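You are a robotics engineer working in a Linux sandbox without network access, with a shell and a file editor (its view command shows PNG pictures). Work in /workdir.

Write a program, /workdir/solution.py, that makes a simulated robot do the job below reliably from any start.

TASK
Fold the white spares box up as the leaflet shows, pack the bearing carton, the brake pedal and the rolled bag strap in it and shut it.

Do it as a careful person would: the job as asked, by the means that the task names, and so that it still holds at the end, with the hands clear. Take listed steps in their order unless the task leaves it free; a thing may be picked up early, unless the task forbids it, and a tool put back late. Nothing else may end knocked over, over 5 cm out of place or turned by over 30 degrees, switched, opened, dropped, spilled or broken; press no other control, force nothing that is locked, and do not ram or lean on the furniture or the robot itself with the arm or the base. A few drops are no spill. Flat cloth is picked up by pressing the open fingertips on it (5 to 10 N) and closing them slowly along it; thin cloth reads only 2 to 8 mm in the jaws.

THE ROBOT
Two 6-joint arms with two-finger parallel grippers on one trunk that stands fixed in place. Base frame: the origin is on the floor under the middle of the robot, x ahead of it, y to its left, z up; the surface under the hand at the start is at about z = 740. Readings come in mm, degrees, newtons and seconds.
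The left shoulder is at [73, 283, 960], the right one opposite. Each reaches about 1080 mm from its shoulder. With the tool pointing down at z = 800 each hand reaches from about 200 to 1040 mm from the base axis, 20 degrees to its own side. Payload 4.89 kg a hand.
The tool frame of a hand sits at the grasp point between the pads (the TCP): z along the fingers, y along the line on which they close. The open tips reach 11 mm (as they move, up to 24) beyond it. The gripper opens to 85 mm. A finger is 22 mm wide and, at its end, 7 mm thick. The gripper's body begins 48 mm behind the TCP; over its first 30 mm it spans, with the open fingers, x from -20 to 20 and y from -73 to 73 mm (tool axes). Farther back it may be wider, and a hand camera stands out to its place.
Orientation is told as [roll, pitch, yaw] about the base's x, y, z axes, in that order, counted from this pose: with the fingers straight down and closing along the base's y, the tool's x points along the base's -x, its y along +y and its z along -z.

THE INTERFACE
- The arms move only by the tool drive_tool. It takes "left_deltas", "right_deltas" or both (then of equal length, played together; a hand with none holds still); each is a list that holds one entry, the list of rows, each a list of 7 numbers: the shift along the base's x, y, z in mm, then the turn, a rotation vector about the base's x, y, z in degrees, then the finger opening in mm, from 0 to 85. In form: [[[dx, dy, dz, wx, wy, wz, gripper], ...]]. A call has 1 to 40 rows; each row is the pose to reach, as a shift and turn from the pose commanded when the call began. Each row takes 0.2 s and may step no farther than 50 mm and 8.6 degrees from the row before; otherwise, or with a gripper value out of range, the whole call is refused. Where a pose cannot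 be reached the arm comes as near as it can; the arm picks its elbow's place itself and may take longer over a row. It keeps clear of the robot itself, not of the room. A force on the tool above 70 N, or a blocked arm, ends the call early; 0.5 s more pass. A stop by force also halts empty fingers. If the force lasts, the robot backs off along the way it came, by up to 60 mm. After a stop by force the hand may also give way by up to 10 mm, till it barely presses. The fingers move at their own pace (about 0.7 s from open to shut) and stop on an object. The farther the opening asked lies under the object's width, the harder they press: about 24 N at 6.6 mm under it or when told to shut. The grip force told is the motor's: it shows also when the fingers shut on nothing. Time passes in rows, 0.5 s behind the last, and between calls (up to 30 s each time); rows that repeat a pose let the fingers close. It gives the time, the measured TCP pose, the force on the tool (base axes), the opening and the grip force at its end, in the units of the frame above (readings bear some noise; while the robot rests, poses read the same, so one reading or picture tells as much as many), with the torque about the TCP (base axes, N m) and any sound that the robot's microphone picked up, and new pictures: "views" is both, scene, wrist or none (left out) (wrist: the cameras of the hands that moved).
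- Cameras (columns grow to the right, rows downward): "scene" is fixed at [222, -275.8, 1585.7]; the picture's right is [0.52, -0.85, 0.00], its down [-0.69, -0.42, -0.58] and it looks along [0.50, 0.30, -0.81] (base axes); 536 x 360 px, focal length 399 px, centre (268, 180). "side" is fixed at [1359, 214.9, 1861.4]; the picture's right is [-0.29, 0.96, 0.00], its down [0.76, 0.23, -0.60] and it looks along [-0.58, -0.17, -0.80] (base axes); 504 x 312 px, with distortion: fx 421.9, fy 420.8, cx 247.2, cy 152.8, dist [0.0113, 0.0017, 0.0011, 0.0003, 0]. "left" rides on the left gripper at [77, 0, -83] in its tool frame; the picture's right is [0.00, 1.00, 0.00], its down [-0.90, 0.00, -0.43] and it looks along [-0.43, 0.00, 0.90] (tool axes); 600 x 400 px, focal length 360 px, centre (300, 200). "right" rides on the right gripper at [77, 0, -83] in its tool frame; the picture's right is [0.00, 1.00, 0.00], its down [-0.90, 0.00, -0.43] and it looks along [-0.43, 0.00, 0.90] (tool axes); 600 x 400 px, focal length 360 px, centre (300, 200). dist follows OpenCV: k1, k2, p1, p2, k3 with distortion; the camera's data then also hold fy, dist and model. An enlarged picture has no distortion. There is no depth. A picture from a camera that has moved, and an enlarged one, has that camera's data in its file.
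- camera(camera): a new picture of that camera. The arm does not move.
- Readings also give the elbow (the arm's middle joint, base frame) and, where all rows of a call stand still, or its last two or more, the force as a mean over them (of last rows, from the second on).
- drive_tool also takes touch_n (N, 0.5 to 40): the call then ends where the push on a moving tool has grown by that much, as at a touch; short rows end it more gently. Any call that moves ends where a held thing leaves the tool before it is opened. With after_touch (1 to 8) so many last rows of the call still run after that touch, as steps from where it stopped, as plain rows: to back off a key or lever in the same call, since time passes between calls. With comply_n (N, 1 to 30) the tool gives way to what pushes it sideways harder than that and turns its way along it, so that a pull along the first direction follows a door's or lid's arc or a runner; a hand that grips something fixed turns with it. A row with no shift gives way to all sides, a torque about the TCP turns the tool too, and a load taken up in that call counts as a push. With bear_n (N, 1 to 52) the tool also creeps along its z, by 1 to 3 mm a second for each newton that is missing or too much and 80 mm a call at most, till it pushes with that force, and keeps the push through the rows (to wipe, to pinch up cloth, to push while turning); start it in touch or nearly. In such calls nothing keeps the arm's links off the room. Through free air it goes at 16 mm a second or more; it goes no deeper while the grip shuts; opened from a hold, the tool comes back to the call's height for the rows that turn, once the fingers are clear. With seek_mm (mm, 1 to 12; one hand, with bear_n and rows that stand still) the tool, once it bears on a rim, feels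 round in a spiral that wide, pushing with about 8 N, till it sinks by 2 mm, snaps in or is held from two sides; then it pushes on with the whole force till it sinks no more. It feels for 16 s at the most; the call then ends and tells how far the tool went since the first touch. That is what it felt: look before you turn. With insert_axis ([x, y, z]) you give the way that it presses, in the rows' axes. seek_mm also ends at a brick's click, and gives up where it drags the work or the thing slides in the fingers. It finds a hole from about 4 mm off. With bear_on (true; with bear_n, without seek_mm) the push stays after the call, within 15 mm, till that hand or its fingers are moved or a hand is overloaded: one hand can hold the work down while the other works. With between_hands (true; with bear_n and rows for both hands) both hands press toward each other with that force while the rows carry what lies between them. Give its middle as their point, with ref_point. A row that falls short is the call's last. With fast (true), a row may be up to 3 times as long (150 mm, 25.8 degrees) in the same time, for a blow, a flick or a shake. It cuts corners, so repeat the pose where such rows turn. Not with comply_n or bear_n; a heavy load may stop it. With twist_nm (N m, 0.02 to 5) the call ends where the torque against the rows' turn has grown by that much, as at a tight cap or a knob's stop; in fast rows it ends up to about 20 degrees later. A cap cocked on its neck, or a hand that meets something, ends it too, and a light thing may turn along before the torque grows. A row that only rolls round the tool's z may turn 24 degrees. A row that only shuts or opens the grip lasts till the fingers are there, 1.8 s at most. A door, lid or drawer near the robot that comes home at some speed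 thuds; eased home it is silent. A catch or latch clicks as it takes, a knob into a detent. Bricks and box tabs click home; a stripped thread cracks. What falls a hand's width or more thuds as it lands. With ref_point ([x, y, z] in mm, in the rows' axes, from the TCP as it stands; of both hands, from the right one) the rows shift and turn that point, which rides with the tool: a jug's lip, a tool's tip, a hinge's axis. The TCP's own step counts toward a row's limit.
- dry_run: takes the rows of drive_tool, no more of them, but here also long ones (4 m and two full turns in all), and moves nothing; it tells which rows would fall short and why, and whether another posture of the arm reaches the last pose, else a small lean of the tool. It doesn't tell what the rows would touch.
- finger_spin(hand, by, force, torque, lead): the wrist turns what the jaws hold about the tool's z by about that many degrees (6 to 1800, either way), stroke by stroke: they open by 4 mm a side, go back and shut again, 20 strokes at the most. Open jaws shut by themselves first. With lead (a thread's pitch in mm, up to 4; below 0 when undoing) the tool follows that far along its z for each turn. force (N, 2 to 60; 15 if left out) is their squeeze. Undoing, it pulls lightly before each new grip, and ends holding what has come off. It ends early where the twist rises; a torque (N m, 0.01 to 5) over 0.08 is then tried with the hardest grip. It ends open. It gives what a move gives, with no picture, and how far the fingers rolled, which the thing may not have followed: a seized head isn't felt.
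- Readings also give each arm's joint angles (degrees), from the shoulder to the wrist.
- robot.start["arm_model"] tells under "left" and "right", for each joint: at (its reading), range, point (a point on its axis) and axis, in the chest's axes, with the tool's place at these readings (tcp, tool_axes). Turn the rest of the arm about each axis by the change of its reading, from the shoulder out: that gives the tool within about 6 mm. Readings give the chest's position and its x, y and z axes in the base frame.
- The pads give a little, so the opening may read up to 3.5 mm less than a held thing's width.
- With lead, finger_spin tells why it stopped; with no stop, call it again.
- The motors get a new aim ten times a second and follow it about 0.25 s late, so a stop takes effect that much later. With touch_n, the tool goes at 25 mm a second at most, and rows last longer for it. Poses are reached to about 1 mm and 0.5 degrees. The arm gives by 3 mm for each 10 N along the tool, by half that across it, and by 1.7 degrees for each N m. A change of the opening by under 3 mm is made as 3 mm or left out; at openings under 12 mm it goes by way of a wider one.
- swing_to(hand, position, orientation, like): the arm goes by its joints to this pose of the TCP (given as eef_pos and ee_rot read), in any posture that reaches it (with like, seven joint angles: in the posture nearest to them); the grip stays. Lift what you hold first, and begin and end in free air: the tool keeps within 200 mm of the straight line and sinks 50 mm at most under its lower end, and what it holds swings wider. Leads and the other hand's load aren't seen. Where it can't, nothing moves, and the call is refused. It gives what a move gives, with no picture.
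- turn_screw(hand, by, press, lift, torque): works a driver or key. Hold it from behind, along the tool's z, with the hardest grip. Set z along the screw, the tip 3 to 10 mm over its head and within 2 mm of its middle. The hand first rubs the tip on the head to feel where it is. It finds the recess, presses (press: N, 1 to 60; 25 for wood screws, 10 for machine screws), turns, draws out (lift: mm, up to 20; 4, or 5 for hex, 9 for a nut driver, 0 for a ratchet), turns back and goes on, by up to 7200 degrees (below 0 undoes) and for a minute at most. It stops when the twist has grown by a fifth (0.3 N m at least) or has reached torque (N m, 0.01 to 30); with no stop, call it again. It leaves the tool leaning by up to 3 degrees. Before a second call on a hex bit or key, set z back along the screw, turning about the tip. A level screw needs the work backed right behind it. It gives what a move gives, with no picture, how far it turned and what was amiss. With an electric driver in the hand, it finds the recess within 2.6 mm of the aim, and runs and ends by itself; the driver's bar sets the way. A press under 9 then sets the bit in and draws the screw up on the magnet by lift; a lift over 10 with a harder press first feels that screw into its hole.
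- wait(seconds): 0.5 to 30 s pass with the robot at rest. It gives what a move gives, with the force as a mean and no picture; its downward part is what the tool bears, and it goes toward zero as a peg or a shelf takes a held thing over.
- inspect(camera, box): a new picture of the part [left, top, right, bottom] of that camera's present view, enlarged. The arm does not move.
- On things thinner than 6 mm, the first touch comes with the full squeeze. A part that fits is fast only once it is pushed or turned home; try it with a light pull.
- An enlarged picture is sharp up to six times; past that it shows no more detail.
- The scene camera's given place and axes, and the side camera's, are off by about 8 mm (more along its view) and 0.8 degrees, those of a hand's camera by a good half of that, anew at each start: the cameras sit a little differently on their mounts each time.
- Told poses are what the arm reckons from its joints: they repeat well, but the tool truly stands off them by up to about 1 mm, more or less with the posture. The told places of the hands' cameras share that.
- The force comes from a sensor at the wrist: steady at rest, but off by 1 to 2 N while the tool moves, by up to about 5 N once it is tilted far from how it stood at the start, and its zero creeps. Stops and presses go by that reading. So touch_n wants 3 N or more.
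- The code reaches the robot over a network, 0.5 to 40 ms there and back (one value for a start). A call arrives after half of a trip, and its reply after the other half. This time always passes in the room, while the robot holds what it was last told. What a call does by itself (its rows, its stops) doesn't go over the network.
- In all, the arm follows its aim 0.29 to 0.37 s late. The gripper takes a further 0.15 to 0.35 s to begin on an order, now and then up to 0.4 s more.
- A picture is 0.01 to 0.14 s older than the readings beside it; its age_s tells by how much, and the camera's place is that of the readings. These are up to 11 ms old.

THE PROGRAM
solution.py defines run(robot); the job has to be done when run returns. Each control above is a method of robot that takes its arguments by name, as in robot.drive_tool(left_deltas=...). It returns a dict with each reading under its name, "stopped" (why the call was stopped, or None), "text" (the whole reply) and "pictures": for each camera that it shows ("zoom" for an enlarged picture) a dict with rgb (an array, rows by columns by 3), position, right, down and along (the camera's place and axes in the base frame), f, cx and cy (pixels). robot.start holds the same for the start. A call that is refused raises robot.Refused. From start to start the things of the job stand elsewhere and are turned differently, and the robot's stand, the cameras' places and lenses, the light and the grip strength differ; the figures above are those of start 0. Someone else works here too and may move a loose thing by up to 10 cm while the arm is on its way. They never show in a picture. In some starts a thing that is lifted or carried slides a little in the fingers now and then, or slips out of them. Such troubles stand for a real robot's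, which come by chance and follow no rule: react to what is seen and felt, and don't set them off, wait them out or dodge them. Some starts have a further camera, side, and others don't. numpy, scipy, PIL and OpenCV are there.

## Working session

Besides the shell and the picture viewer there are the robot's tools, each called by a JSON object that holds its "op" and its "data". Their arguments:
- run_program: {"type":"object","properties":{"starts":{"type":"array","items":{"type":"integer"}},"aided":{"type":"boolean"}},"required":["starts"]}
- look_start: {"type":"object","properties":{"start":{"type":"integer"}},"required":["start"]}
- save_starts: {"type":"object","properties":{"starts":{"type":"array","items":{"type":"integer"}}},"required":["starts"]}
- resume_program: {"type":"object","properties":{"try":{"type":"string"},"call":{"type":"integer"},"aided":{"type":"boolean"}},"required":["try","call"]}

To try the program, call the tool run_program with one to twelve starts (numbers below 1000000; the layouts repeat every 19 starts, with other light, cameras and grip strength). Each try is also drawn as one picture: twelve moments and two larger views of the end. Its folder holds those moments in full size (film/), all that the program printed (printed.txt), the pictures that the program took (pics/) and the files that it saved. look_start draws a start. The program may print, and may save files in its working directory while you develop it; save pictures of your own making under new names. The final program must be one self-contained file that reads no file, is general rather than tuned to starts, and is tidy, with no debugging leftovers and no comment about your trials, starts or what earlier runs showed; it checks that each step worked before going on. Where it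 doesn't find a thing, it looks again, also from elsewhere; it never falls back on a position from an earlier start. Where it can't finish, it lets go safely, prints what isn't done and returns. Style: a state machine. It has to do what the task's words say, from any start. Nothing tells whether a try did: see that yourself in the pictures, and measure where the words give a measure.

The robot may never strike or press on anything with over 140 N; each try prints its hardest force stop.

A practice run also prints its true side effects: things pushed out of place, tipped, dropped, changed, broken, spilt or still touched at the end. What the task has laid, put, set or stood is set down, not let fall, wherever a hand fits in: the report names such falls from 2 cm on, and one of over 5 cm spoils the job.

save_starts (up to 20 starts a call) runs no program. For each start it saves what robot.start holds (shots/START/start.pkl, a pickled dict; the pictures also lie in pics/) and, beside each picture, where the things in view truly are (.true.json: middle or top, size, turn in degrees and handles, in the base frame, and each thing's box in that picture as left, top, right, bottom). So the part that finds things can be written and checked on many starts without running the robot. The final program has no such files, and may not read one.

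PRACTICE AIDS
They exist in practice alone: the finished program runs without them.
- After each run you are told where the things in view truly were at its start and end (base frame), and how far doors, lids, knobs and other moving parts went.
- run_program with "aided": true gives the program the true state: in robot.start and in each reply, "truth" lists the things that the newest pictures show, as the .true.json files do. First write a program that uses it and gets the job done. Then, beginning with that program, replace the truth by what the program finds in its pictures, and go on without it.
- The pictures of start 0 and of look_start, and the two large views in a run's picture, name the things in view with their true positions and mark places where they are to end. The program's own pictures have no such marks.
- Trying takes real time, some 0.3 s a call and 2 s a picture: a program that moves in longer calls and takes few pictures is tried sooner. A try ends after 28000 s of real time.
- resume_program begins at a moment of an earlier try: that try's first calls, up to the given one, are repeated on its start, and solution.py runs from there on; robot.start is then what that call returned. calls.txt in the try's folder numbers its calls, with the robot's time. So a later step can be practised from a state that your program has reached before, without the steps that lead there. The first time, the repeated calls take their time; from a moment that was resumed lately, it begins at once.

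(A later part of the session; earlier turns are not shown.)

```bash
cd /workdir && cat src/p1* src/p2* src/p3*
```

```text
"""Folds the white spares box as its leaflet shows, packs the three spares in it and shuts it.

Lengths are in mm, angles in degrees and forces in N. Everything is found with the two hand cameras.
"""
import itertools
import re

import cv2
import numpy as np
from scipy import ndimage
from scipy.spatial.transform import Rotation

TABLE_Z = 740.0
HANDS = ("left", "right")
OTHER = {"left": "right", "right": "left"}
X, Y, Z = np.eye(3)


class Trouble(Exception):
    """A step did not go as it should."""


# ---------------------------------------------------------------- geometry

def vec(*values):
    return np.array(values, float)


def sin(angle):
    return np.sin(np.radians(angle))


def cos(angle):
    return np.cos(np.radians(angle))


def heading(angle):
    return vec(cos(angle), sin(angle), 0)


def bearing(v):
    return np.degrees(np.arctan2(v[1], v[0]))


def wrap(angle, period=360):
    return (angle + period / 2) % period - period / 2


def length(v):
    return np.linalg.norm(v, axis=-1)


def unit(v):
    return v / np.maximum(length(v), 1e-9)[..., None]


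def turn(rotation_vector):
    return cv2.Rodrigues(np.radians(rotation_vector))[0]


def put(place, points):
    """Base-frame positions of points given in the frame of a place (x, y, yaw) on the table."""
    return points @ turn(Z * place[2]).T + (place[0], place[1], TABLE_Z)


def seen_from(place, points):
    """The reverse of put."""
    return (points - vec(place[0], place[1], TABLE_Z)) @ turn(Z * place[2])


# ---------------------------------------------------------------- hand poses
# A pose is [x, y, z of the shut fingertips, bearing of the hand camera, lean x, lean y, opening].

TIP = 23.8
SHOULDERS = {"left": vec(60, 420, 960), "right": vec(60, -420, 960)}
DOWN = np.diag([-1.0, 1.0, -1.0])
FINGERTIP = np.array([(side * x, y, rise) for side in (1, -1) for x, y, rise in
                      ((8, 0, 0), (8, 6, 0), (11, 6, 3), (7, 11, 6.5), (7, 12.5, 11))])


def pose(point, camera, toward=0, lean=0, opening=0):
    return vec(*point, camera, lean * cos(toward), lean * sin(toward), opening)


def tool_axes(q):
    return turn(vec(-q[5], q[4], 0)) @ turn(Z * (q[3] - 180)) @ DOWN


def tcp(q):
    return q[:3] - TIP * tool_axes(q)[:, 2]


def placed(place, q):
    """The base-frame pose for one given in the frame of a place."""
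    return vec(*put(place, q[:3]), q[3] + place[2], *(turn(Z * place[2])[:2, :2] @ q[4:6]), q[6])


def unplaced(place, q):
    return vec(*seen_from(place, q[:3]), q[3] - place[2], *(q[4:6] @ turn(Z * place[2])[:2, :2]), q[6])


def shifted(q, shift=(0, 0, 0), opening=None):
    return vec(*(q[:3] + shift), *q[3:6], q[6] if opening is None else opening)


def at_height(q, z):
    return shifted(q, Z * (z - q[2]))


def drawn_back(q, distance):
    return shifted(q, -tool_axes(q)[:, 2] * distance)


def tip_rise(opening):
    """How far the fingertips draw back as they open."""
    return 56.7 - np.sqrt(57 ** 2 - (opening / 2 - 6.3) ** 2)


def foremost(q, direction):
    """Offset of the point of the fingertips that lies farthest along a direction."""
    points = np.vstack([FINGERTIP * (1, side, -1) + (0, side * q[6] / 2, -tip_rise(q[6]))
                        for side in (1, -1)]) @ tool_axes(q).T
    weights = np.exp((points @ direction - max(points @ direction)) / 0.2)
    return weights @ points / weights.sum()


def touching(q, direction):
    """Shifts a pose so that the fingertips, coming along a direction, just touch its point."""
    return shifted(q, -foremost(q, direction))


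def standing(q, z):
    """Shifts a pose so that the lowest point of the fingertips is at height z."""
    return at_height(q, z - foremost(q, -Z)[2])


def by_pad(q, direction):
    """Shifts an open pose so that the tip of the pad that faces along a direction is at its point."""
    axes = tool_axes(q)
    return shifted(q, axes[:, 1] * np.sign(axes[:, 1] @ direction) * q[6] / 2 + axes[:, 2] * tip_rise(q[6]))


def viewing(target, height, camera, tilt=25.6):
    """The pose in which the hand camera looks at a point from that height above it."""
    q = pose((0, 0, 0), camera, camera + 180, 25.6 - tilt, 85)
    along = tool_axes(q) @ vec(-0.43, 0, 0.9)
    return shifted(q, target + along * height / along[2] - tool_axes(q) @ vec(77, 0, -83 - TIP))


def arm_joints(hand, q):
    """The arm's corners from flange to shoulder at a base-frame pose, and how far it is from stretched or folded."""
    side = 1 if hand == "left" else -1
    shoulder, up = SHOULDERS[hand], -tool_axes(q)[:, 2]
    flange = q[:3] + 266 * up
    span = flange - shoulder
    out = heading(bearing(span) + side * (90 + np.degrees(np.arcsin(min(1, 134 / length(span[:2]))))))
    wrist = flange - 100 * unit(np.cross(out * side, up))
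    span = wrist + 134 * out - shoulder
    along = min(425, (span @ span + 425 ** 2 - 392 ** 2) / (2 * length(span)))
    elbow = shoulder + along * unit(span) + np.sqrt(425 ** 2 - along ** 2) * np.cross(unit(span), out * side)
    corners = flange, wrist, wrist + 127 * out, elbow - 7 * out, elbow - 137 * out, shoulder - 137 * out
    return corners, min(817 - length(span), length(span) - 158)


def reach_left(hand, q):
    return arm_joints(hand, q)[1]


def arm_balls(hand, q):
    """The hand (the first 17 rows) and its arm as rows of x, y, z, radius."""
    flange, wrist, forearm_end, elbow, upper_end, shoulder = arm_joints(hand, q)[0]
    half = q[6] / 2
    finger = ((half + 2, 8, 11), (half + 2, 28, 12), (half + 12, 52, 17), (max(half, 20) + 16, 72, 19), (44, 90, 19))
    gripper = np.array([(0, side * y, -rise, radius) for side in (1, -1) for y, rise, radius in finger]
                       + [(0, 0, -95, 30), (0, 0, -140, 40), (78, 0, -122, 30), (48, 0, -128, 20), (-42, 0, -124, 18)])
    links = ((flange - 0.4 * (flange - q[:3]), flange + 0.08 * (flange - q[:3]), 5, 42),
             (flange, wrist + 0.2 * (wrist - flange), 5, 42),
             (wrist, forearm_end + 0.15 * (forearm_end - wrist), 5, 42),
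             (forearm_end, elbow, 10, 42),
             (elbow, upper_end + 0.15 * (upper_end - elbow), 4, 88),
             (upper_end, shoulder, 7, 78))
    return np.vstack([np.c_[q[:3] + gripper[:, :3] @ tool_axes(q).T, gripper[:, 3]]]
                     + [np.c_[np.linspace(a, b, count), np.full(count, radius)] for a, b, count, radius in links])


def gap(balls, others):
    return (length(balls[:, None, :3] - others[:, :3]) - balls[:, 3:] - others[:, 3]).min()


# ---------------------------------------------------------------- the box
# Box frame: the origin is under the middle of the base, y points to the lid and x to the right side.

CARD = 3.0
SIDE_X, SIDE_HEIGHT = 91.4, 45.3
EAR_Y = 63.3
WALL_Y, WALL_HEIGHT, WALL_TOP = 66.6, 45.1, 6.6
LID_DEPTH, FLAP_DEPTH = 122.9, 37.0
WING_X, WING_DEPTH = 86.8, 37.2
LID_Y = WALL_Y + WALL_HEIGHT
FLAP_Y = LID_Y + LID_DEPTH
BLANK_MIDDLE = 50 * Y
SIDE_NAME = {1: "right", -1: "left"}
LOCKED = 90


class Panel:
    """A convex piece of the flat blank; its outline begins and ends on the crease to its parent."""

    def __init__(self, parent, outline):
        self.parent = parent
        self.corners = np.c_[np.array(outline, float), np.full(len(outline), CARD / 2)]
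        middle = self.corners.mean(0)
        self.edges = np.roll(self.corners, -1, 0) - self.corners
        outward = unit(np.cross(self.edges, Z))
        self.outward = outward * np.sign(((self.corners - middle) * outward).sum(1))[:, None]
        self.axis = np.cross(Z, self.outward[-1])
        self.normals = np.vstack([self.outward, Z, -Z])
        self.offsets = np.r_[(self.outward * self.corners).sum(1), CARD, 0]
        shares = [(np.arange(n) + 0.5) / n for n in np.maximum(1, (length(self.edges) / 6).astype(int))]
        edge = np.concatenate([np.full(len(share), i) for i, share in enumerate(shares)])
        rim = self.corners[edge] + np.concatenate(shares)[:, None] * self.edges[edge]
        self.rim = np.vstack([rim + Z * CARD / 2, rim - Z * CARD / 2])
        self.rim_way = np.tile(unit(self.edges)[edge], (2, 1))
        self.face = np.vstack([middle + share * (rim[::2] - middle) for share in (1, 0.7, 0.35)])

    def covers(self, points):
        return (points @ self.normals.T < self.offsets).all(-1)


def make_panels():
    def both_halves(*half):
        return list(half) + [(-x, y) for x, y in half[::-1]]

    top_y = -LID_Y - WALL_TOP
    panels = {
        "base": Panel(None, both_halves((SIDE_X, -WALL_Y), (SIDE_X, WALL_Y))),
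        "front wall": Panel("base", both_halves((92.5, -WALL_Y), (92.5, -LID_Y))),
        "wall top": Panel("front wall", both_halves((89, -LID_Y), (89, top_y))),
        "inner wall": Panel("wall top", both_halves((89, top_y), (86, -161.5))),
        "back wall": Panel("base", both_halves((SIDE_X, WALL_Y), (SIDE_X, LID_Y))),
        "lid": Panel("back wall", both_halves((87.8, LID_Y), (87.8, FLAP_Y))),
        "flap": Panel("lid", both_halves((82, FLAP_Y), (71, FLAP_Y + FLAP_DEPTH))),
    }
    one_side = {
        "side": ("base", [(SIDE_X, -EAR_Y), (136.7, -EAR_Y), (136.7, EAR_Y), (SIDE_X, EAR_Y)]),
        "front ear": ("{} side", [(134.6, -EAR_Y), (134.6, -102), (124.6, -122.2), (94.8, -122.2), (94.8, -EAR_Y)]),
        "back ear": ("{} side", [(134.6, EAR_Y), (134.6, 96), (124.4, 116), (94.4, 116), (94.4, EAR_Y)]),
        "wing": ("lid", [(WING_X, 117), (102.4, 123.7), (114.4, 139.3), (124, 159), (124, 214), (WING_X, 228)]),
    }
    for (sign, side), (name, (parent, outline)) in itertools.product(SIDE_NAME.items(), one_side.items()):
        panels[f"{side} {name}"] = Panel(parent.format(side), [(sign * x, y) for x, y in outline])
    for panel in panels.values():
        beyond = panel.corners + panel.edges / 2 + panel.outward / 2
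        creased = np.any([other.covers(beyond) for other in panels.values()], 0)
        panel.white = np.r_[creased, True, True]
    return panels


PANELS = make_panels()


class Box:
    """Where the box is, how far each crease is folded and which panel lies on the table."""

    def __init__(self, place, folds=(), lying="base"):
        self.place = vec(*place)
        self.folds = {**dict.fromkeys(PANELS, 0.0), **dict(folds)}
        self.lying = lying

    def but(self, folds=(), place=None):
        return Box(self.place if place is None else place, {**self.folds, **dict(folds)}, self.lying)

    def bent(self):
        """The folds that may change: those that are neither flat nor locked."""
        return {name: angle for name, angle in self.folds.items() if angle not in (0, LOCKED)}

    def frames(self):
        """For each panel, the rotation and shift that carry it from the flat blank to the base frame."""
        frames = {"base": (np.eye(3), np.zeros(3))}
        for name, panel in list(PANELS.items())[1:]:
            rotation, shift = frames[panel.parent]
            folded = rotation @ turn(panel.axis * self.folds[name])
            frames[name] = folded, shift + (rotation - folded) @ panel.corners[0]
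        rotation, shift = frames[self.lying]
        down = turn(Z * self.place[2]) @ rotation.T
        return {name: (down @ r, down @ (s - shift) + put(self.place, np.zeros(3))) for name, (r, s) in frames.items()}

    def points(self, part="rim"):
        """The points of the panels' rims, corners or faces in the base frame."""
        return np.vstack([getattr(PANELS[name], part) @ r.T + s for name, (r, s) in self.frames().items()])

    def rim_ways(self):
        return np.vstack([PANELS[name].rim_way @ r.T for name, (r, _) in self.frames().items()])

    def shows_white(self, eye, rays):
        """For each ray from the eye: 1 if it first meets a white face, less if that is steep and may be shaded,
        and 0 for a cut edge or the table."""
        depth, white = np.full(len(rays), np.inf), np.zeros(len(rays))
        for name, (rotation, shift) in self.frames().items():
            panel = PANELS[name]
            normals = panel.normals @ rotation.T
            slope = normals @ rays.T + 1e-12
            reach = (panel.offsets - normals @ (eye - shift))[:, None] / slope
            entries = np.where(slope < 0, reach, 0)
            entry = entries.max(0)
            hit = (entry < np.where(slope > 0, reach, np.inf).min(0)) & (entry < depth)
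            faces = panel.white * np.where(normals[:, 2] > 0.4, 1, 0.5)
            depth[hit], white[hit] = entry[hit], faces[entries[:, hit].argmax(0)]
        return white

# ---------------------------------------------------------------- pictures

class View:
    """A picture of a hand camera. The mount is that camera's shift and turn from its told place."""

    def __init__(self, picture, hand, mount, balls):
        self.hand, self.mount, self.focal = hand, mount, picture["f"]
        self.centre = vec(picture["cx"], picture["cy"]) - 0.5
        self.told_eye = vec(*picture["position"])
        self.told_axes = np.array([picture["right"], picture["down"], picture["along"]]).T
        rgb = picture["rgb"]
        if "dist" in picture:
            lens = np.array([[self.focal, 0, self.centre[0]], [0, picture["fy"], self.centre[1]], [0, 0, 1]])
            plain = np.array([[self.focal, 0, self.centre[0]], [0, self.focal, self.centre[1]], [0, 0, 1]])
            rgb = cv2.undistort(rgb, lens, vec(*picture["dist"]), None, plain)
        self.rgb = cv2.GaussianBlur(rgb.astype(np.float32), (0, 0), 0.7)
        self.logs = np.log(self.rgb + 6)
        self.whiteness = self.logs[..., 2] - 0.4 * self.logs[..., 0]
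        rows, columns = rgb.shape[:2]
        rays = self.rays(np.dstack(np.meshgrid(np.arange(2, columns, 4), np.arange(2, rows, 4))))
        offsets = balls[:, :3] - self.eye
        ahead = np.sqrt(np.maximum(0, length(offsets) ** 2 - (balls[:, 3] + 4) ** 2))
        in_front = (offsets @ self.axes[:, 2] > 20) & (ahead > 0)
        hidden = (rays @ offsets[in_front].T > ahead[in_front]).any(-1)
        self.open = cv2.resize((~hidden).astype(np.float32), (columns, rows))

    @property
    def eye(self):
        return self.told_eye + self.told_axes @ self.mount[:3]

    @property
    def axes(self):
        return self.told_axes @ turn(self.mount[3:])

    def project(self, points):
        local = (points - self.eye) @ self.axes
        return self.centre + self.focal * local[..., :2] / np.maximum(local[..., 2:], 1)

    def rays(self, pixels):
        plane = (pixels - self.centre) / self.focal
        return unit(np.concatenate([plane, np.ones_like(plane[..., :1])], -1)) @ self.axes.T

    def sees(self, pixels):
        return sample(self.open, pixels) > 0.99


def sample(image, pixels):
    """The image at pixels (any shape by 2), 0 outside it."""
    count = pixels.size // 2
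    grid = np.zeros((count // 1024 + 1, 1024, 2), np.float32)
    grid.reshape(-1, 2)[:count] = pixels.reshape(-1, 2)
    values = cv2.remap(image, grid, None, cv2.INTER_LINEAR)
    return values.reshape((-1,) + image.shape[2:])[:count].reshape(pixels.shape[:-1] + image.shape[2:])


def across(ways):
    return np.stack([ways[..., 1], -ways[..., 0]], -1)


def white_edges(view, box, width=1.2):
    """The rim points at which white should end in the view: numbers, pixels, ways out of the white and weights."""
    points = box.points()
    pixels = view.project(points)
    normals = across(unit(view.project(points + box.rim_ways()) - pixels))
    beside = np.vstack([pixels - width * normals, pixels + width * normals])
    before, behind = box.shows_white(view.eye, view.rays(beside)).reshape(2, -1)
    numbers = np.flatnonzero((before > 0) != (behind > 0))
    drop = (before - behind)[numbers]
    return numbers, pixels[numbers], normals[numbers] * np.sign(drop)[:, None], np.abs(drop)


def find_edges(view, pixels, normals, reach):
    """Near each pixel, how far along its normal the whiteness drops, and how clearly (0 to 1)."""
    steps = np.arange(-reach - 1.5, reach + 1.6, 0.5)
    lines = pixels[:, None] + steps[:, None] * normals[:, None]
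    profile = np.mean([sample(view.whiteness, lines + k * across(normals)[:, None]) for k in (-2, -1, 0, 1, 2)], 0)
    drop, steps = profile[:, :-4] - profile[:, 4:], steps[2:-2]
    best = 1 + (drop / (1 + 0.5 * (steps / reach) ** 2))[:, 1:-1].argmax(1)
    low, top, high = (drop[np.arange(len(drop)), best + k] for k in (-1, 0, 1))
    offset = steps[best] + 0.25 * np.clip((high - low) / np.maximum(2 * top - low - high, 1e-6), -2, 2)
    return offset, np.clip((top - 0.04) / 0.12, 0, 1) * view.sees(lines).all(1)


def evidence(view, box, reach=1.5):
    """For each edge point that should show: how well the view bears it out (0 to 1), and its weight."""
    _, pixels, normals, weights = white_edges(view, box)
    seen = view.sees(pixels + 4 * normals) & view.sees(pixels - 4 * normals)
    return find_edges(view, pixels[seen], normals[seen], reach)[1], weights[seen]


def support(view, box):
    """The share of the box's edges that the view bears out; few edges count for less."""
    clearness, weights = evidence(view, box)
    return (clearness * weights).sum() / max(weights.sum(), 40)


def merit(views, box, reach=1.5):
    """By how much the views speak for the box: edges that show count for it, missing ones against it."""
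    return sum((evidence(view, box, reach)[0] - 0.45).sum() for view in views)


def fit_box(views, box, creases=(), mounts=(), reaches=(10, 6, 4, 3, 2)):
    """Fits the box's place, the folds of some creases and, in place, some camera mounts to the views."""
    def applied(values):
        for i, mount in enumerate(mounts):
            mount[:] = values[3 + len(creases) + 6 * i:][:6]
        return box.but(zip(creases, values[3:]), values[:3])

    def misses(values):
        points = applied(values).points()
        return np.concatenate([((view.project(points[numbers]) - found) * normals).sum(1)
                               for view, numbers, found, normals, _ in matches])

    values = np.r_[box.place, [box.folds[name] for name in creases], *mounts]
    expected = np.r_[values[:3 + len(creases)], np.zeros(6 * len(mounts))]
    spread = np.r_[10, 10, 3, [5] * len(creases), [3, 3, 3, 0.4, 0.4, 0.4] * len(mounts)]
    for reach in reaches:
        matches = []
        for view in views:
            numbers, pixels, normals, _ = white_edges(view, applied(values))
            offset, clearness = find_edges(view, pixels, normals, reach)
            matches.append((view, numbers, pixels + offset[:, None] * normals, normals, clearness))
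        for _ in range(3):
            miss = misses(values)
            slopes = np.array([misses(values + step) - miss for step in 0.01 * np.eye(len(values))]) / 0.01
            weighted = slopes * np.concatenate([match[4] for match in matches]) / (1 + (3 * miss / reach) ** 2)
            values = values - np.linalg.solve(weighted @ slopes.T + np.diag(spread ** -2),
                                              weighted @ miss + (values - expected) / spread ** 2)
    return applied(values)


def match_box(view, box, creases):
    """Fits the box's place and bent creases to a view. The creases given map to a range of angles to search."""
    bent = box.bent()
    box = fit_box([view], box, bent)
    for crease, (low, high) in creases.items():
        angles = np.arange(low, high + 1, 3)
        scores = [merit([view], box.but({crease: angle}), 2) for angle in angles]
        surprise = np.minimum(10, 0.4 * np.abs(angles - box.folds[crease]))
        box = box.but({crease: angles[np.argmax(scores - surprise)]})
    return fit_box([view], box, {**bent, **creases}, reaches=(4, 3, 2)) if creases else box


def best_shift(view, image, inner, outer, shifts, contrast):
    """The shift at which the image is most clearly higher at the inner points than at the outer, and its score."""
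    pixels = [view.project((points + shifts[:, None]).astype(np.float32)) for points in (inner, outer)]
    step = np.tanh((sample(image, pixels[0]) - sample(image, pixels[1])) / contrast)
    scores = (step * (view.sees(pixels[0]) & view.sees(pixels[1]))).mean(1)
    return scores.max(), shifts[scores.argmax()]


def grid(radius, step):
    line = np.arange(-radius, radius + step / 2, step)
    shifts = np.array([(x, y, 0) for x in line for y in line])
    return shifts[length(shifts) < radius + step / 2]


def search_box(view, box, radius, yaws):
    """The box of this shape, within a radius of its place and at one of the yaws, that fits the view best."""
    results = []
    image = cv2.GaussianBlur(view.whiteness, (0, 0), 2)
    for yaw in yaws:
        trial = box.but(place=(*box.place[:2], yaw))
        numbers, pixels, normals, _ = white_edges(view, trial, 6)
        some = np.linspace(0, len(numbers) - 1, 90).astype(int)
        depth = length(trial.points()[numbers[some]] - view.eye)[:, None]
        inner, outer = (view.eye + depth * view.rays(pixels[some] + k * normals[some]) for k in (-6, 6))
        score, shift = best_shift(view, image, inner, outer, grid(radius, 9), 0.25)
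        results.append((score, *(box.place[:2] + shift[:2]), yaw))
    return box.but(place=max(results)[1:])



def relocate_box(views, box, radius, swing):
    """The box at the place, within a radius and a swing of its last one, that the views bear out best."""
    yaws = box.place[2] + np.arange(-swing, swing + 1, 4)
    guesses = [box] + [search_box(view, box, radius, yaws) for view in views]
    fits = [fit_box(views, guess.but(place=guess.place + shift)) for guess in guesses for shift in grid(12, 12)]
    return max(fits, key=lambda fit: merit(views, fit))


def recognise_box(view, boxes, creases):
    """The best match of any of the boxes to a view. Unless it is clear, the place is searched for as well."""
    matches = [match_box(view, box, creases) for box in boxes]
    if not any(support(view, match) > 0.85 and length(match.place - boxes[0].place) < 3 for match in matches):
        matches += [match_box(view, relocate_box([view], box, 45, 8), creases) for box in boxes]
    return max(matches, key=lambda match: merit([view], match))
```

```bash
cd /workdir && cat src/p4* src/p5*
```

```text
# ---------------------------------------------------------------- the spares

class Spare:
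    """A thing to pack, with its widths across y and x and the place that it gets in the box's frame."""

    def __init__(self, name, outline, height, widths, slot, colour, least):
        self.name, self.height, self.widths, self.slot = name, height, widths, vec(*slot)
        self.colour, self.least = vec(*colour), least
        self.solid = np.array([(x, y, z) for x, y in outline for z in (0, height)], float)
        corners = self.solid[1::2]
        self.top = np.vstack([*np.linspace(corners, np.roll(corners, 1, 0), 5, False), corners * (0.5, 0.5, 1)])

    def tipped(self, tilt):
        """Its solid, turned about its middle by a rotation vector and standing on the floor."""
        points = (self.solid - Z * self.height / 2) @ turn(tilt).T
        return points - Z * points[:, 2].min()


def make_spares():
    """The colour weighs the logarithms of red, green and blue; a spare shows at least the value after it."""
    carton = [(x, y) for x in (-20, 20) for y in (-25, 25)]
    pedal = [(x, side * y) for side in (1, -1) for x, y in ((-27, 15), (-23, 19.3), (24, 14.5), (27, 11))]
    roll = [21 * heading(angle)[:2] for angle in range(0, 360, 20)]
    return [Spare("brake pedal", pedal, 16, (36, 54), (1, 4, 90), (1, -1, 0), 0.5),
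            Spare("bearing carton", carton, 18, (50, 40), (51, 4, 0), (-1, 0, 1), 0.22),
            Spare("rolled bag strap", roll, 19, (42, 42), (-50, 4, 0), (-1.7, 0, 0.7), 0.55)]


PEDAL, CARTON, STRAP = SPARES = make_spares()
LYING, ON_EDGE = np.zeros(3), (90 * X, 90 * Y)
SIGHTED = 0.48


def card_colour(views, box):
    """The logarithms of red, green and blue of the white card in a camera's views."""
    points = put(box.place, grid(80, 8) + (0, 40, CARD))
    colours = np.vstack([sample(view.logs, view.project(points))[view.sees(view.project(points))] for view in views])
    return np.median(colours[colours.max(1) <= max(np.log(245), np.percentile(colours.max(1), 10))], 0)


def spare_image(view, spare, white):
    """A picture that is high where the spare's colour shows."""
    colours = view.logs - np.float32(white)
    image = colours @ spare.colour
    if spare is STRAP:
        size = int(80 * view.focal / (view.eye[2] - TABLE_Z))
        image -= cv2.morphologyEx(cv2.blur(image, (5, 5)), cv2.MORPH_OPEN, np.ones((size, size)))
        image -= 4 * sum(np.maximum(0, colours @ other.colour - 0.3) for other in (CARTON, PEDAL))
    return np.float32(np.clip(image, 0, 4 * spare.least))


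def fit_spare(view, image, spare, place, floor, tilt):
    """Score and place of the spare, standing at the height floor, that fits the image best near a place."""
    for radius, step, turns, width in ((12, 3, range(0, 360, 15), 4), (3, 0.6, range(-10, 11, 2), 1.5)):
        results = []
        for yaw in place[2] + np.array([0] if spare is STRAP and not tilt.any() else turns):
            solid = put((*place[:2], yaw), spare.tipped(tilt) + Z * floor)
            hull = cv2.convexHull(view.project(solid).astype(np.float32))[:, 0]
            hull = np.vstack([hull, hull[:1]])
            run = np.r_[0, np.cumsum(length(np.diff(hull, axis=0)))]
            rim = np.array([np.interp(np.linspace(0, run[-1], 48, False), run, column) for column in hull.T]).T
            normals = across(unit(np.roll(rim, -1, 0) - np.roll(rim, 1, 0)))
            depth = length(solid.mean(0) - view.eye)
            inner, outer = (view.eye + depth * view.rays(rim + k * view.focal / depth * normals)
                            for k in (-width, width))
            score, shift = best_shift(view, image, inner, outer, grid(radius, step), spare.least)
            results.append((score, *(place[:2] + shift[:2]), yaw))
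        score, place = max(results)[0], vec(*max(results)[1:])
    return score, place


def spare_sightings(view, spare, white, floor, expected, tilt=LYING):
    """Score and place of whatever looks like the spare: at the expected place, and elsewhere in the view."""
    image = spare_image(view, spare, white)
    guesses = [expected * (1, 1, 0)]
    for level in (1, 1.6, 2.4, 3.2):
        mask = np.uint8((image > level * spare.least) & (view.open > 0.5))
        mask = cv2.morphologyEx(cv2.morphologyEx(mask, cv2.MORPH_OPEN, np.ones((3, 3))), cv2.MORPH_CLOSE, np.ones((5, 5)))
        _, _, stats, centres = cv2.connectedComponentsWithStats(mask)
        for area, ray in zip(stats[1:, cv2.CC_STAT_AREA], view.rays(centres[1:])):
            depth = (TABLE_Z + floor + spare.height / 2 - view.eye[2]) / min(ray[2], -0.01)
            guess = (view.eye + depth * ray) * (1, 1, 0)
            right_size = 600 < area * (depth / view.focal) ** 2 * (ray @ view.axes[:, 2]) ** 3 < 4000
            if right_size and all(length(guess - other) > 6 for other in guesses):
                guesses.append(guess)
    return [fit_spare(view, image, spare, guess, floor, tilt) for guess in guesses]


# ---------------------------------------------------------------- the table

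CELL = 4
MAP_CORNER = vec(100, -640)
MAP_POINTS = np.dstack(np.meshgrid(*(np.arange(start, start + 1280, CELL) for start in MAP_CORNER), TABLE_Z))


def footprint(points, margin=0):
    """The map cells within a margin of the points' convex hull."""
    mask = np.zeros(MAP_POINTS.shape[:2], np.uint8)
    hull = cv2.convexHull(np.int32(np.rint((points[:, :2] - MAP_CORNER) / CELL)))
    cv2.fillConvexPoly(mask, hull, 1)
    return (cv2.polylines(mask, [hull], True, 1, 1 + int(2 * margin / CELL))) > 0


def depth_inside(mask):
    """For each cell, how far inside the mask it lies; negative outside."""
    return np.float32(CELL * (ndimage.distance_transform_edt(mask) - ndimage.distance_transform_edt(~mask)))


def map_value(cells, points):
    return sample(cells, np.clip((points[..., :2] - MAP_CORNER) / CELL, 0, len(cells) - 1))


def border_map(views):
    """For each cell, how sharply the views change there, and whether any of them shows it."""
    total, count = np.zeros((2, *MAP_POINTS.shape[:2]))
    for view in views:
        logs = cv2.GaussianBlur(np.log(view.rgb + 12), (0, 0), 0.8)
        slope = np.hypot(cv2.Sobel(logs, -1, 1, 0), cv2.Sobel(logs, -1, 0, 1)).max(-1) / 8
        pixels = view.project(MAP_POINTS)
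        total += view.sees(pixels) * np.minimum(sample(cv2.dilate(slope, np.ones((3, 3))), pixels), 0.15)
        count += view.sees(pixels)
    return total / np.maximum(count, 1), ndimage.binary_fill_holes(count > 0)


def straight_border(points, sharpness, inside, angle):
    """The clearest border across a bearing, between the robot and a point inside: score, bearing, distance."""
    strip = np.int32(np.clip(np.rint(points @ heading(angle) / CELL), 0, 400))
    mean = np.bincount(strip, sharpness, 401) / np.maximum(np.bincount(strip, minlength=401), 60)
    ridge = (mean - np.maximum(np.roll(mean, 4), np.roll(mean, -4)))[5:max(6, int(inside @ heading(angle) / CELL))]
    return ridge.max(), angle, CELL * (5 + ridge.argmax())


def in_front_of(things, middle):
    """The cells that can be reached in a straight line from the middle without meeting one of the things."""
    sector, distance = np.int32(bearing((MAP_POINTS - middle).T).T + 180) % 360, length(MAP_POINTS - middle)
    nearest = np.full(360, 2000.0)
    np.minimum.at(nearest, sector[things], distance[things])
    return distance < ndimage.grey_opening(nearest, 15, mode="wrap")[sector]


class Table:
    """The table top as seen in the views: where it ends and where things stand that have to stay."""

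    def __init__(self, views, box, spares):
        loose = np.any([footprint(box.points("corners"), 12)]
                       + [footprint(put(place, spare.solid), 28) for spare, place in spares.items()], 0)
        middle = put(box.place, BLANK_MIDDLE)
        sharpness, seen = border_map(views)
        plain = seen & ~loose & (MAP_POINTS[..., 0] > 200)
        corners = [[straight_border(MAP_POINTS[plain], sharpness[plain], middle, angle + square)
                    for square in (0, -90)] for angle in np.arange(0, 90, 0.5)]
        edges = [edge for edge in max(corners, key=lambda pair: pair[0][0] + pair[1][0]) if edge[0] > 0.012]
        if not edges:
            raise Trouble("the table's edge was not found")
        self.to_edge = np.float32(np.min([MAP_POINTS @ heading(angle) - distance for _, angle, distance in edges], 0))
        rest = ~loose & (self.to_edge > 20)
        labels, _ = ndimage.label(rest & (sharpness > 0.085), np.ones((3, 3)))
        things = rest & (~seen | (labels > 0) & (np.bincount(labels.ravel())[labels] > 40))
        self.to_things = 40 + depth_inside(depth_inside(in_front_of(things, middle)) > 40)

    def edge_room(self, points):
        return map_value(self.to_edge, points)

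    def free_room(self, points):
        return map_value(self.to_things, points)

    def ball_room(self, balls):
        """How far the balls keep from the standing things, which may rise steeply from their borders."""
        room = self.free_room(balls) - balls[:, 3]
        return np.maximum(room, balls[:, 2] - balls[:, 3] - TABLE_Z - np.clip(50 - 1.4 * room, 50, 330)).min()


# ---------------------------------------------------------------- the arms

REST = {"left": pose((440, 420, 1000), 180), "right": pose((430, -400, 1000), 180)}
CAMERA_RANGE = {"left": (15, 315), "right": (45, 345)}


class Slipped(Trouble):
    """What a hand carried has left it."""


def camera_bearing(hand, angle):
    """The same bearing, within the turn that this hand's wrist can make."""
    middle = np.mean(CAMERA_RANGE[hand])
    return middle + wrap(angle - middle)


def wrist_allows(hand, q):
    return CAMERA_RANGE[hand][0] <= q[3] <= CAMERA_RANGE[hand][1]


def in_rows(paths, step, swing):
    """Cuts the hands' paths, which are of equal length, into rows of at most that step and swing."""
    corners = np.array(list(paths.values()))
    rows = []
    for start, end in zip(corners.swapaxes(0, 1), corners.swapaxes(0, 1)[1:]):
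        count = max(1, *length(end[:, :3] - start[:, :3]) / step, *length(end[:, 3:6] - start[:, 3:6]) / swing)
        rows += [dict(zip(paths, row)) for row in np.linspace(start, end, int(np.ceil(count - 1e-6)) + 1)[1:]]
    return rows


class Arms:
    """Moves the hands along lists of base-frame poses, and remembers where each is told to be."""

    def __init__(self, robot):
        self.robot, self.reading, self.clicks = robot, robot.start, 0
        self.aims = {hand: self.pose(hand) for hand in HANDS}

    def pose(self, hand):
        axes = Rotation.from_euler("xyz", self.reading[f"{hand}_ee_rot"], degrees=True).as_matrix() @ DOWN
        lean = unit(-axes[:2, 2]) * np.degrees(np.arctan2(length(axes[:2, 2]), -axes[2, 2]))
        camera = camera_bearing(hand, bearing(turn(vec(lean[1], -lean[0], 0)) @ axes[:, 0]))
        return vec(*(self.reading[f"{hand}_eef_pos"] + TIP * axes[:, 2]), camera, *lean, np.clip(self.opening(hand), 0, 85))

    def opening(self, hand):
        return self.reading[f"{hand}_opening"]

    def force(self, hand):
        return vec(*self.reading[f"{hand}_ft_force"])

    def balls(self):
        return np.vstack([arm_balls(hand, self.pose(hand)) for hand in HANDS])

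    def wait(self, seconds):
        self.reading = self.robot.wait(seconds=seconds)

    def picture(self, hand):
        self.wait(0.5)
        return self.robot.camera(camera=hand)["pictures"][hand]

    def check(self, rows):
        """Refuses rows that take an arm out of its reach or the arms into each other, or farther than they are."""
        def room(poses):
            return vec(*(reach_left(hand, poses[hand]) - 3 for hand in HANDS),
                       gap(*(arm_balls(hand, poses[hand]) for hand in HANDS)))

        now = {hand: self.pose(hand) for hand in HANDS}
        short = np.any([room({**now, **row}) for row in rows] < np.minimum(0, room(now) - 4), 0)
        if short.any():
            raise Trouble("the arms would meet" if short[2] else "a pose is out of reach")

    def go(self, paths, step=30, swing=7, settle=0, touch=None, carrying=False):
        """Drives the hands along their paths. It says whether a touch of that force ended the move."""
        rows = in_rows({hand: [self.aims[hand], *path] for hand, path in paths.items()}, step, swing)
        rows += rows[-1:] * settle
        self.check(rows)
        while rows:
            call, rows, told = rows[:40], rows[40:], dict(self.aims)
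            deltas = {f"{hand}_deltas": [[self.delta(told[hand], row[hand]) for row in call]] for hand in call[0]}
            self.reading = self.robot.drive_tool(**deltas, **({"touch_n": touch} if touch else {}))
            self.clicks += self.reading["text"].count("click")
            stopped = self.reading["stopped"]
            if "out of reach" in self.reading["text"]:
                self.aims.update({hand: shifted(self.pose(hand), opening=q[6]) for hand, q in call[-1].items()})
                raise Trouble("an arm fell short of its pose")
            if not stopped:
                self.aims.update(call[-1])
                continue
            number = re.search(r"row (\d+)", stopped)
            left_over = call[min(int(number[1]) if number else len(call), len(call)) - 1:]
            self.aims = {hand: shifted(self.pose(hand), opening=q[6]) for hand, q in {**told, **left_over[0]}.items()}
            if "left the tool" not in stopped:
                if touch:
                    return True
                raise Trouble(stopped)
            if carrying:
                raise Slipped("it slipped from the fingers")
            rest = {hand: [self.aims[hand]] + [row.get(hand, told[hand]) for row in left_over + rows] for hand in HANDS}
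            rows = in_rows(rest, 45, 8.3)
        return False

    @staticmethod
    def delta(start, end):
        rotation = Rotation.from_matrix(tool_axes(end) @ tool_axes(start).T).as_rotvec(degrees=True)
        return [float(value) for value in (*(tcp(end) - tcp(start)), *rotation, end[6])]
```

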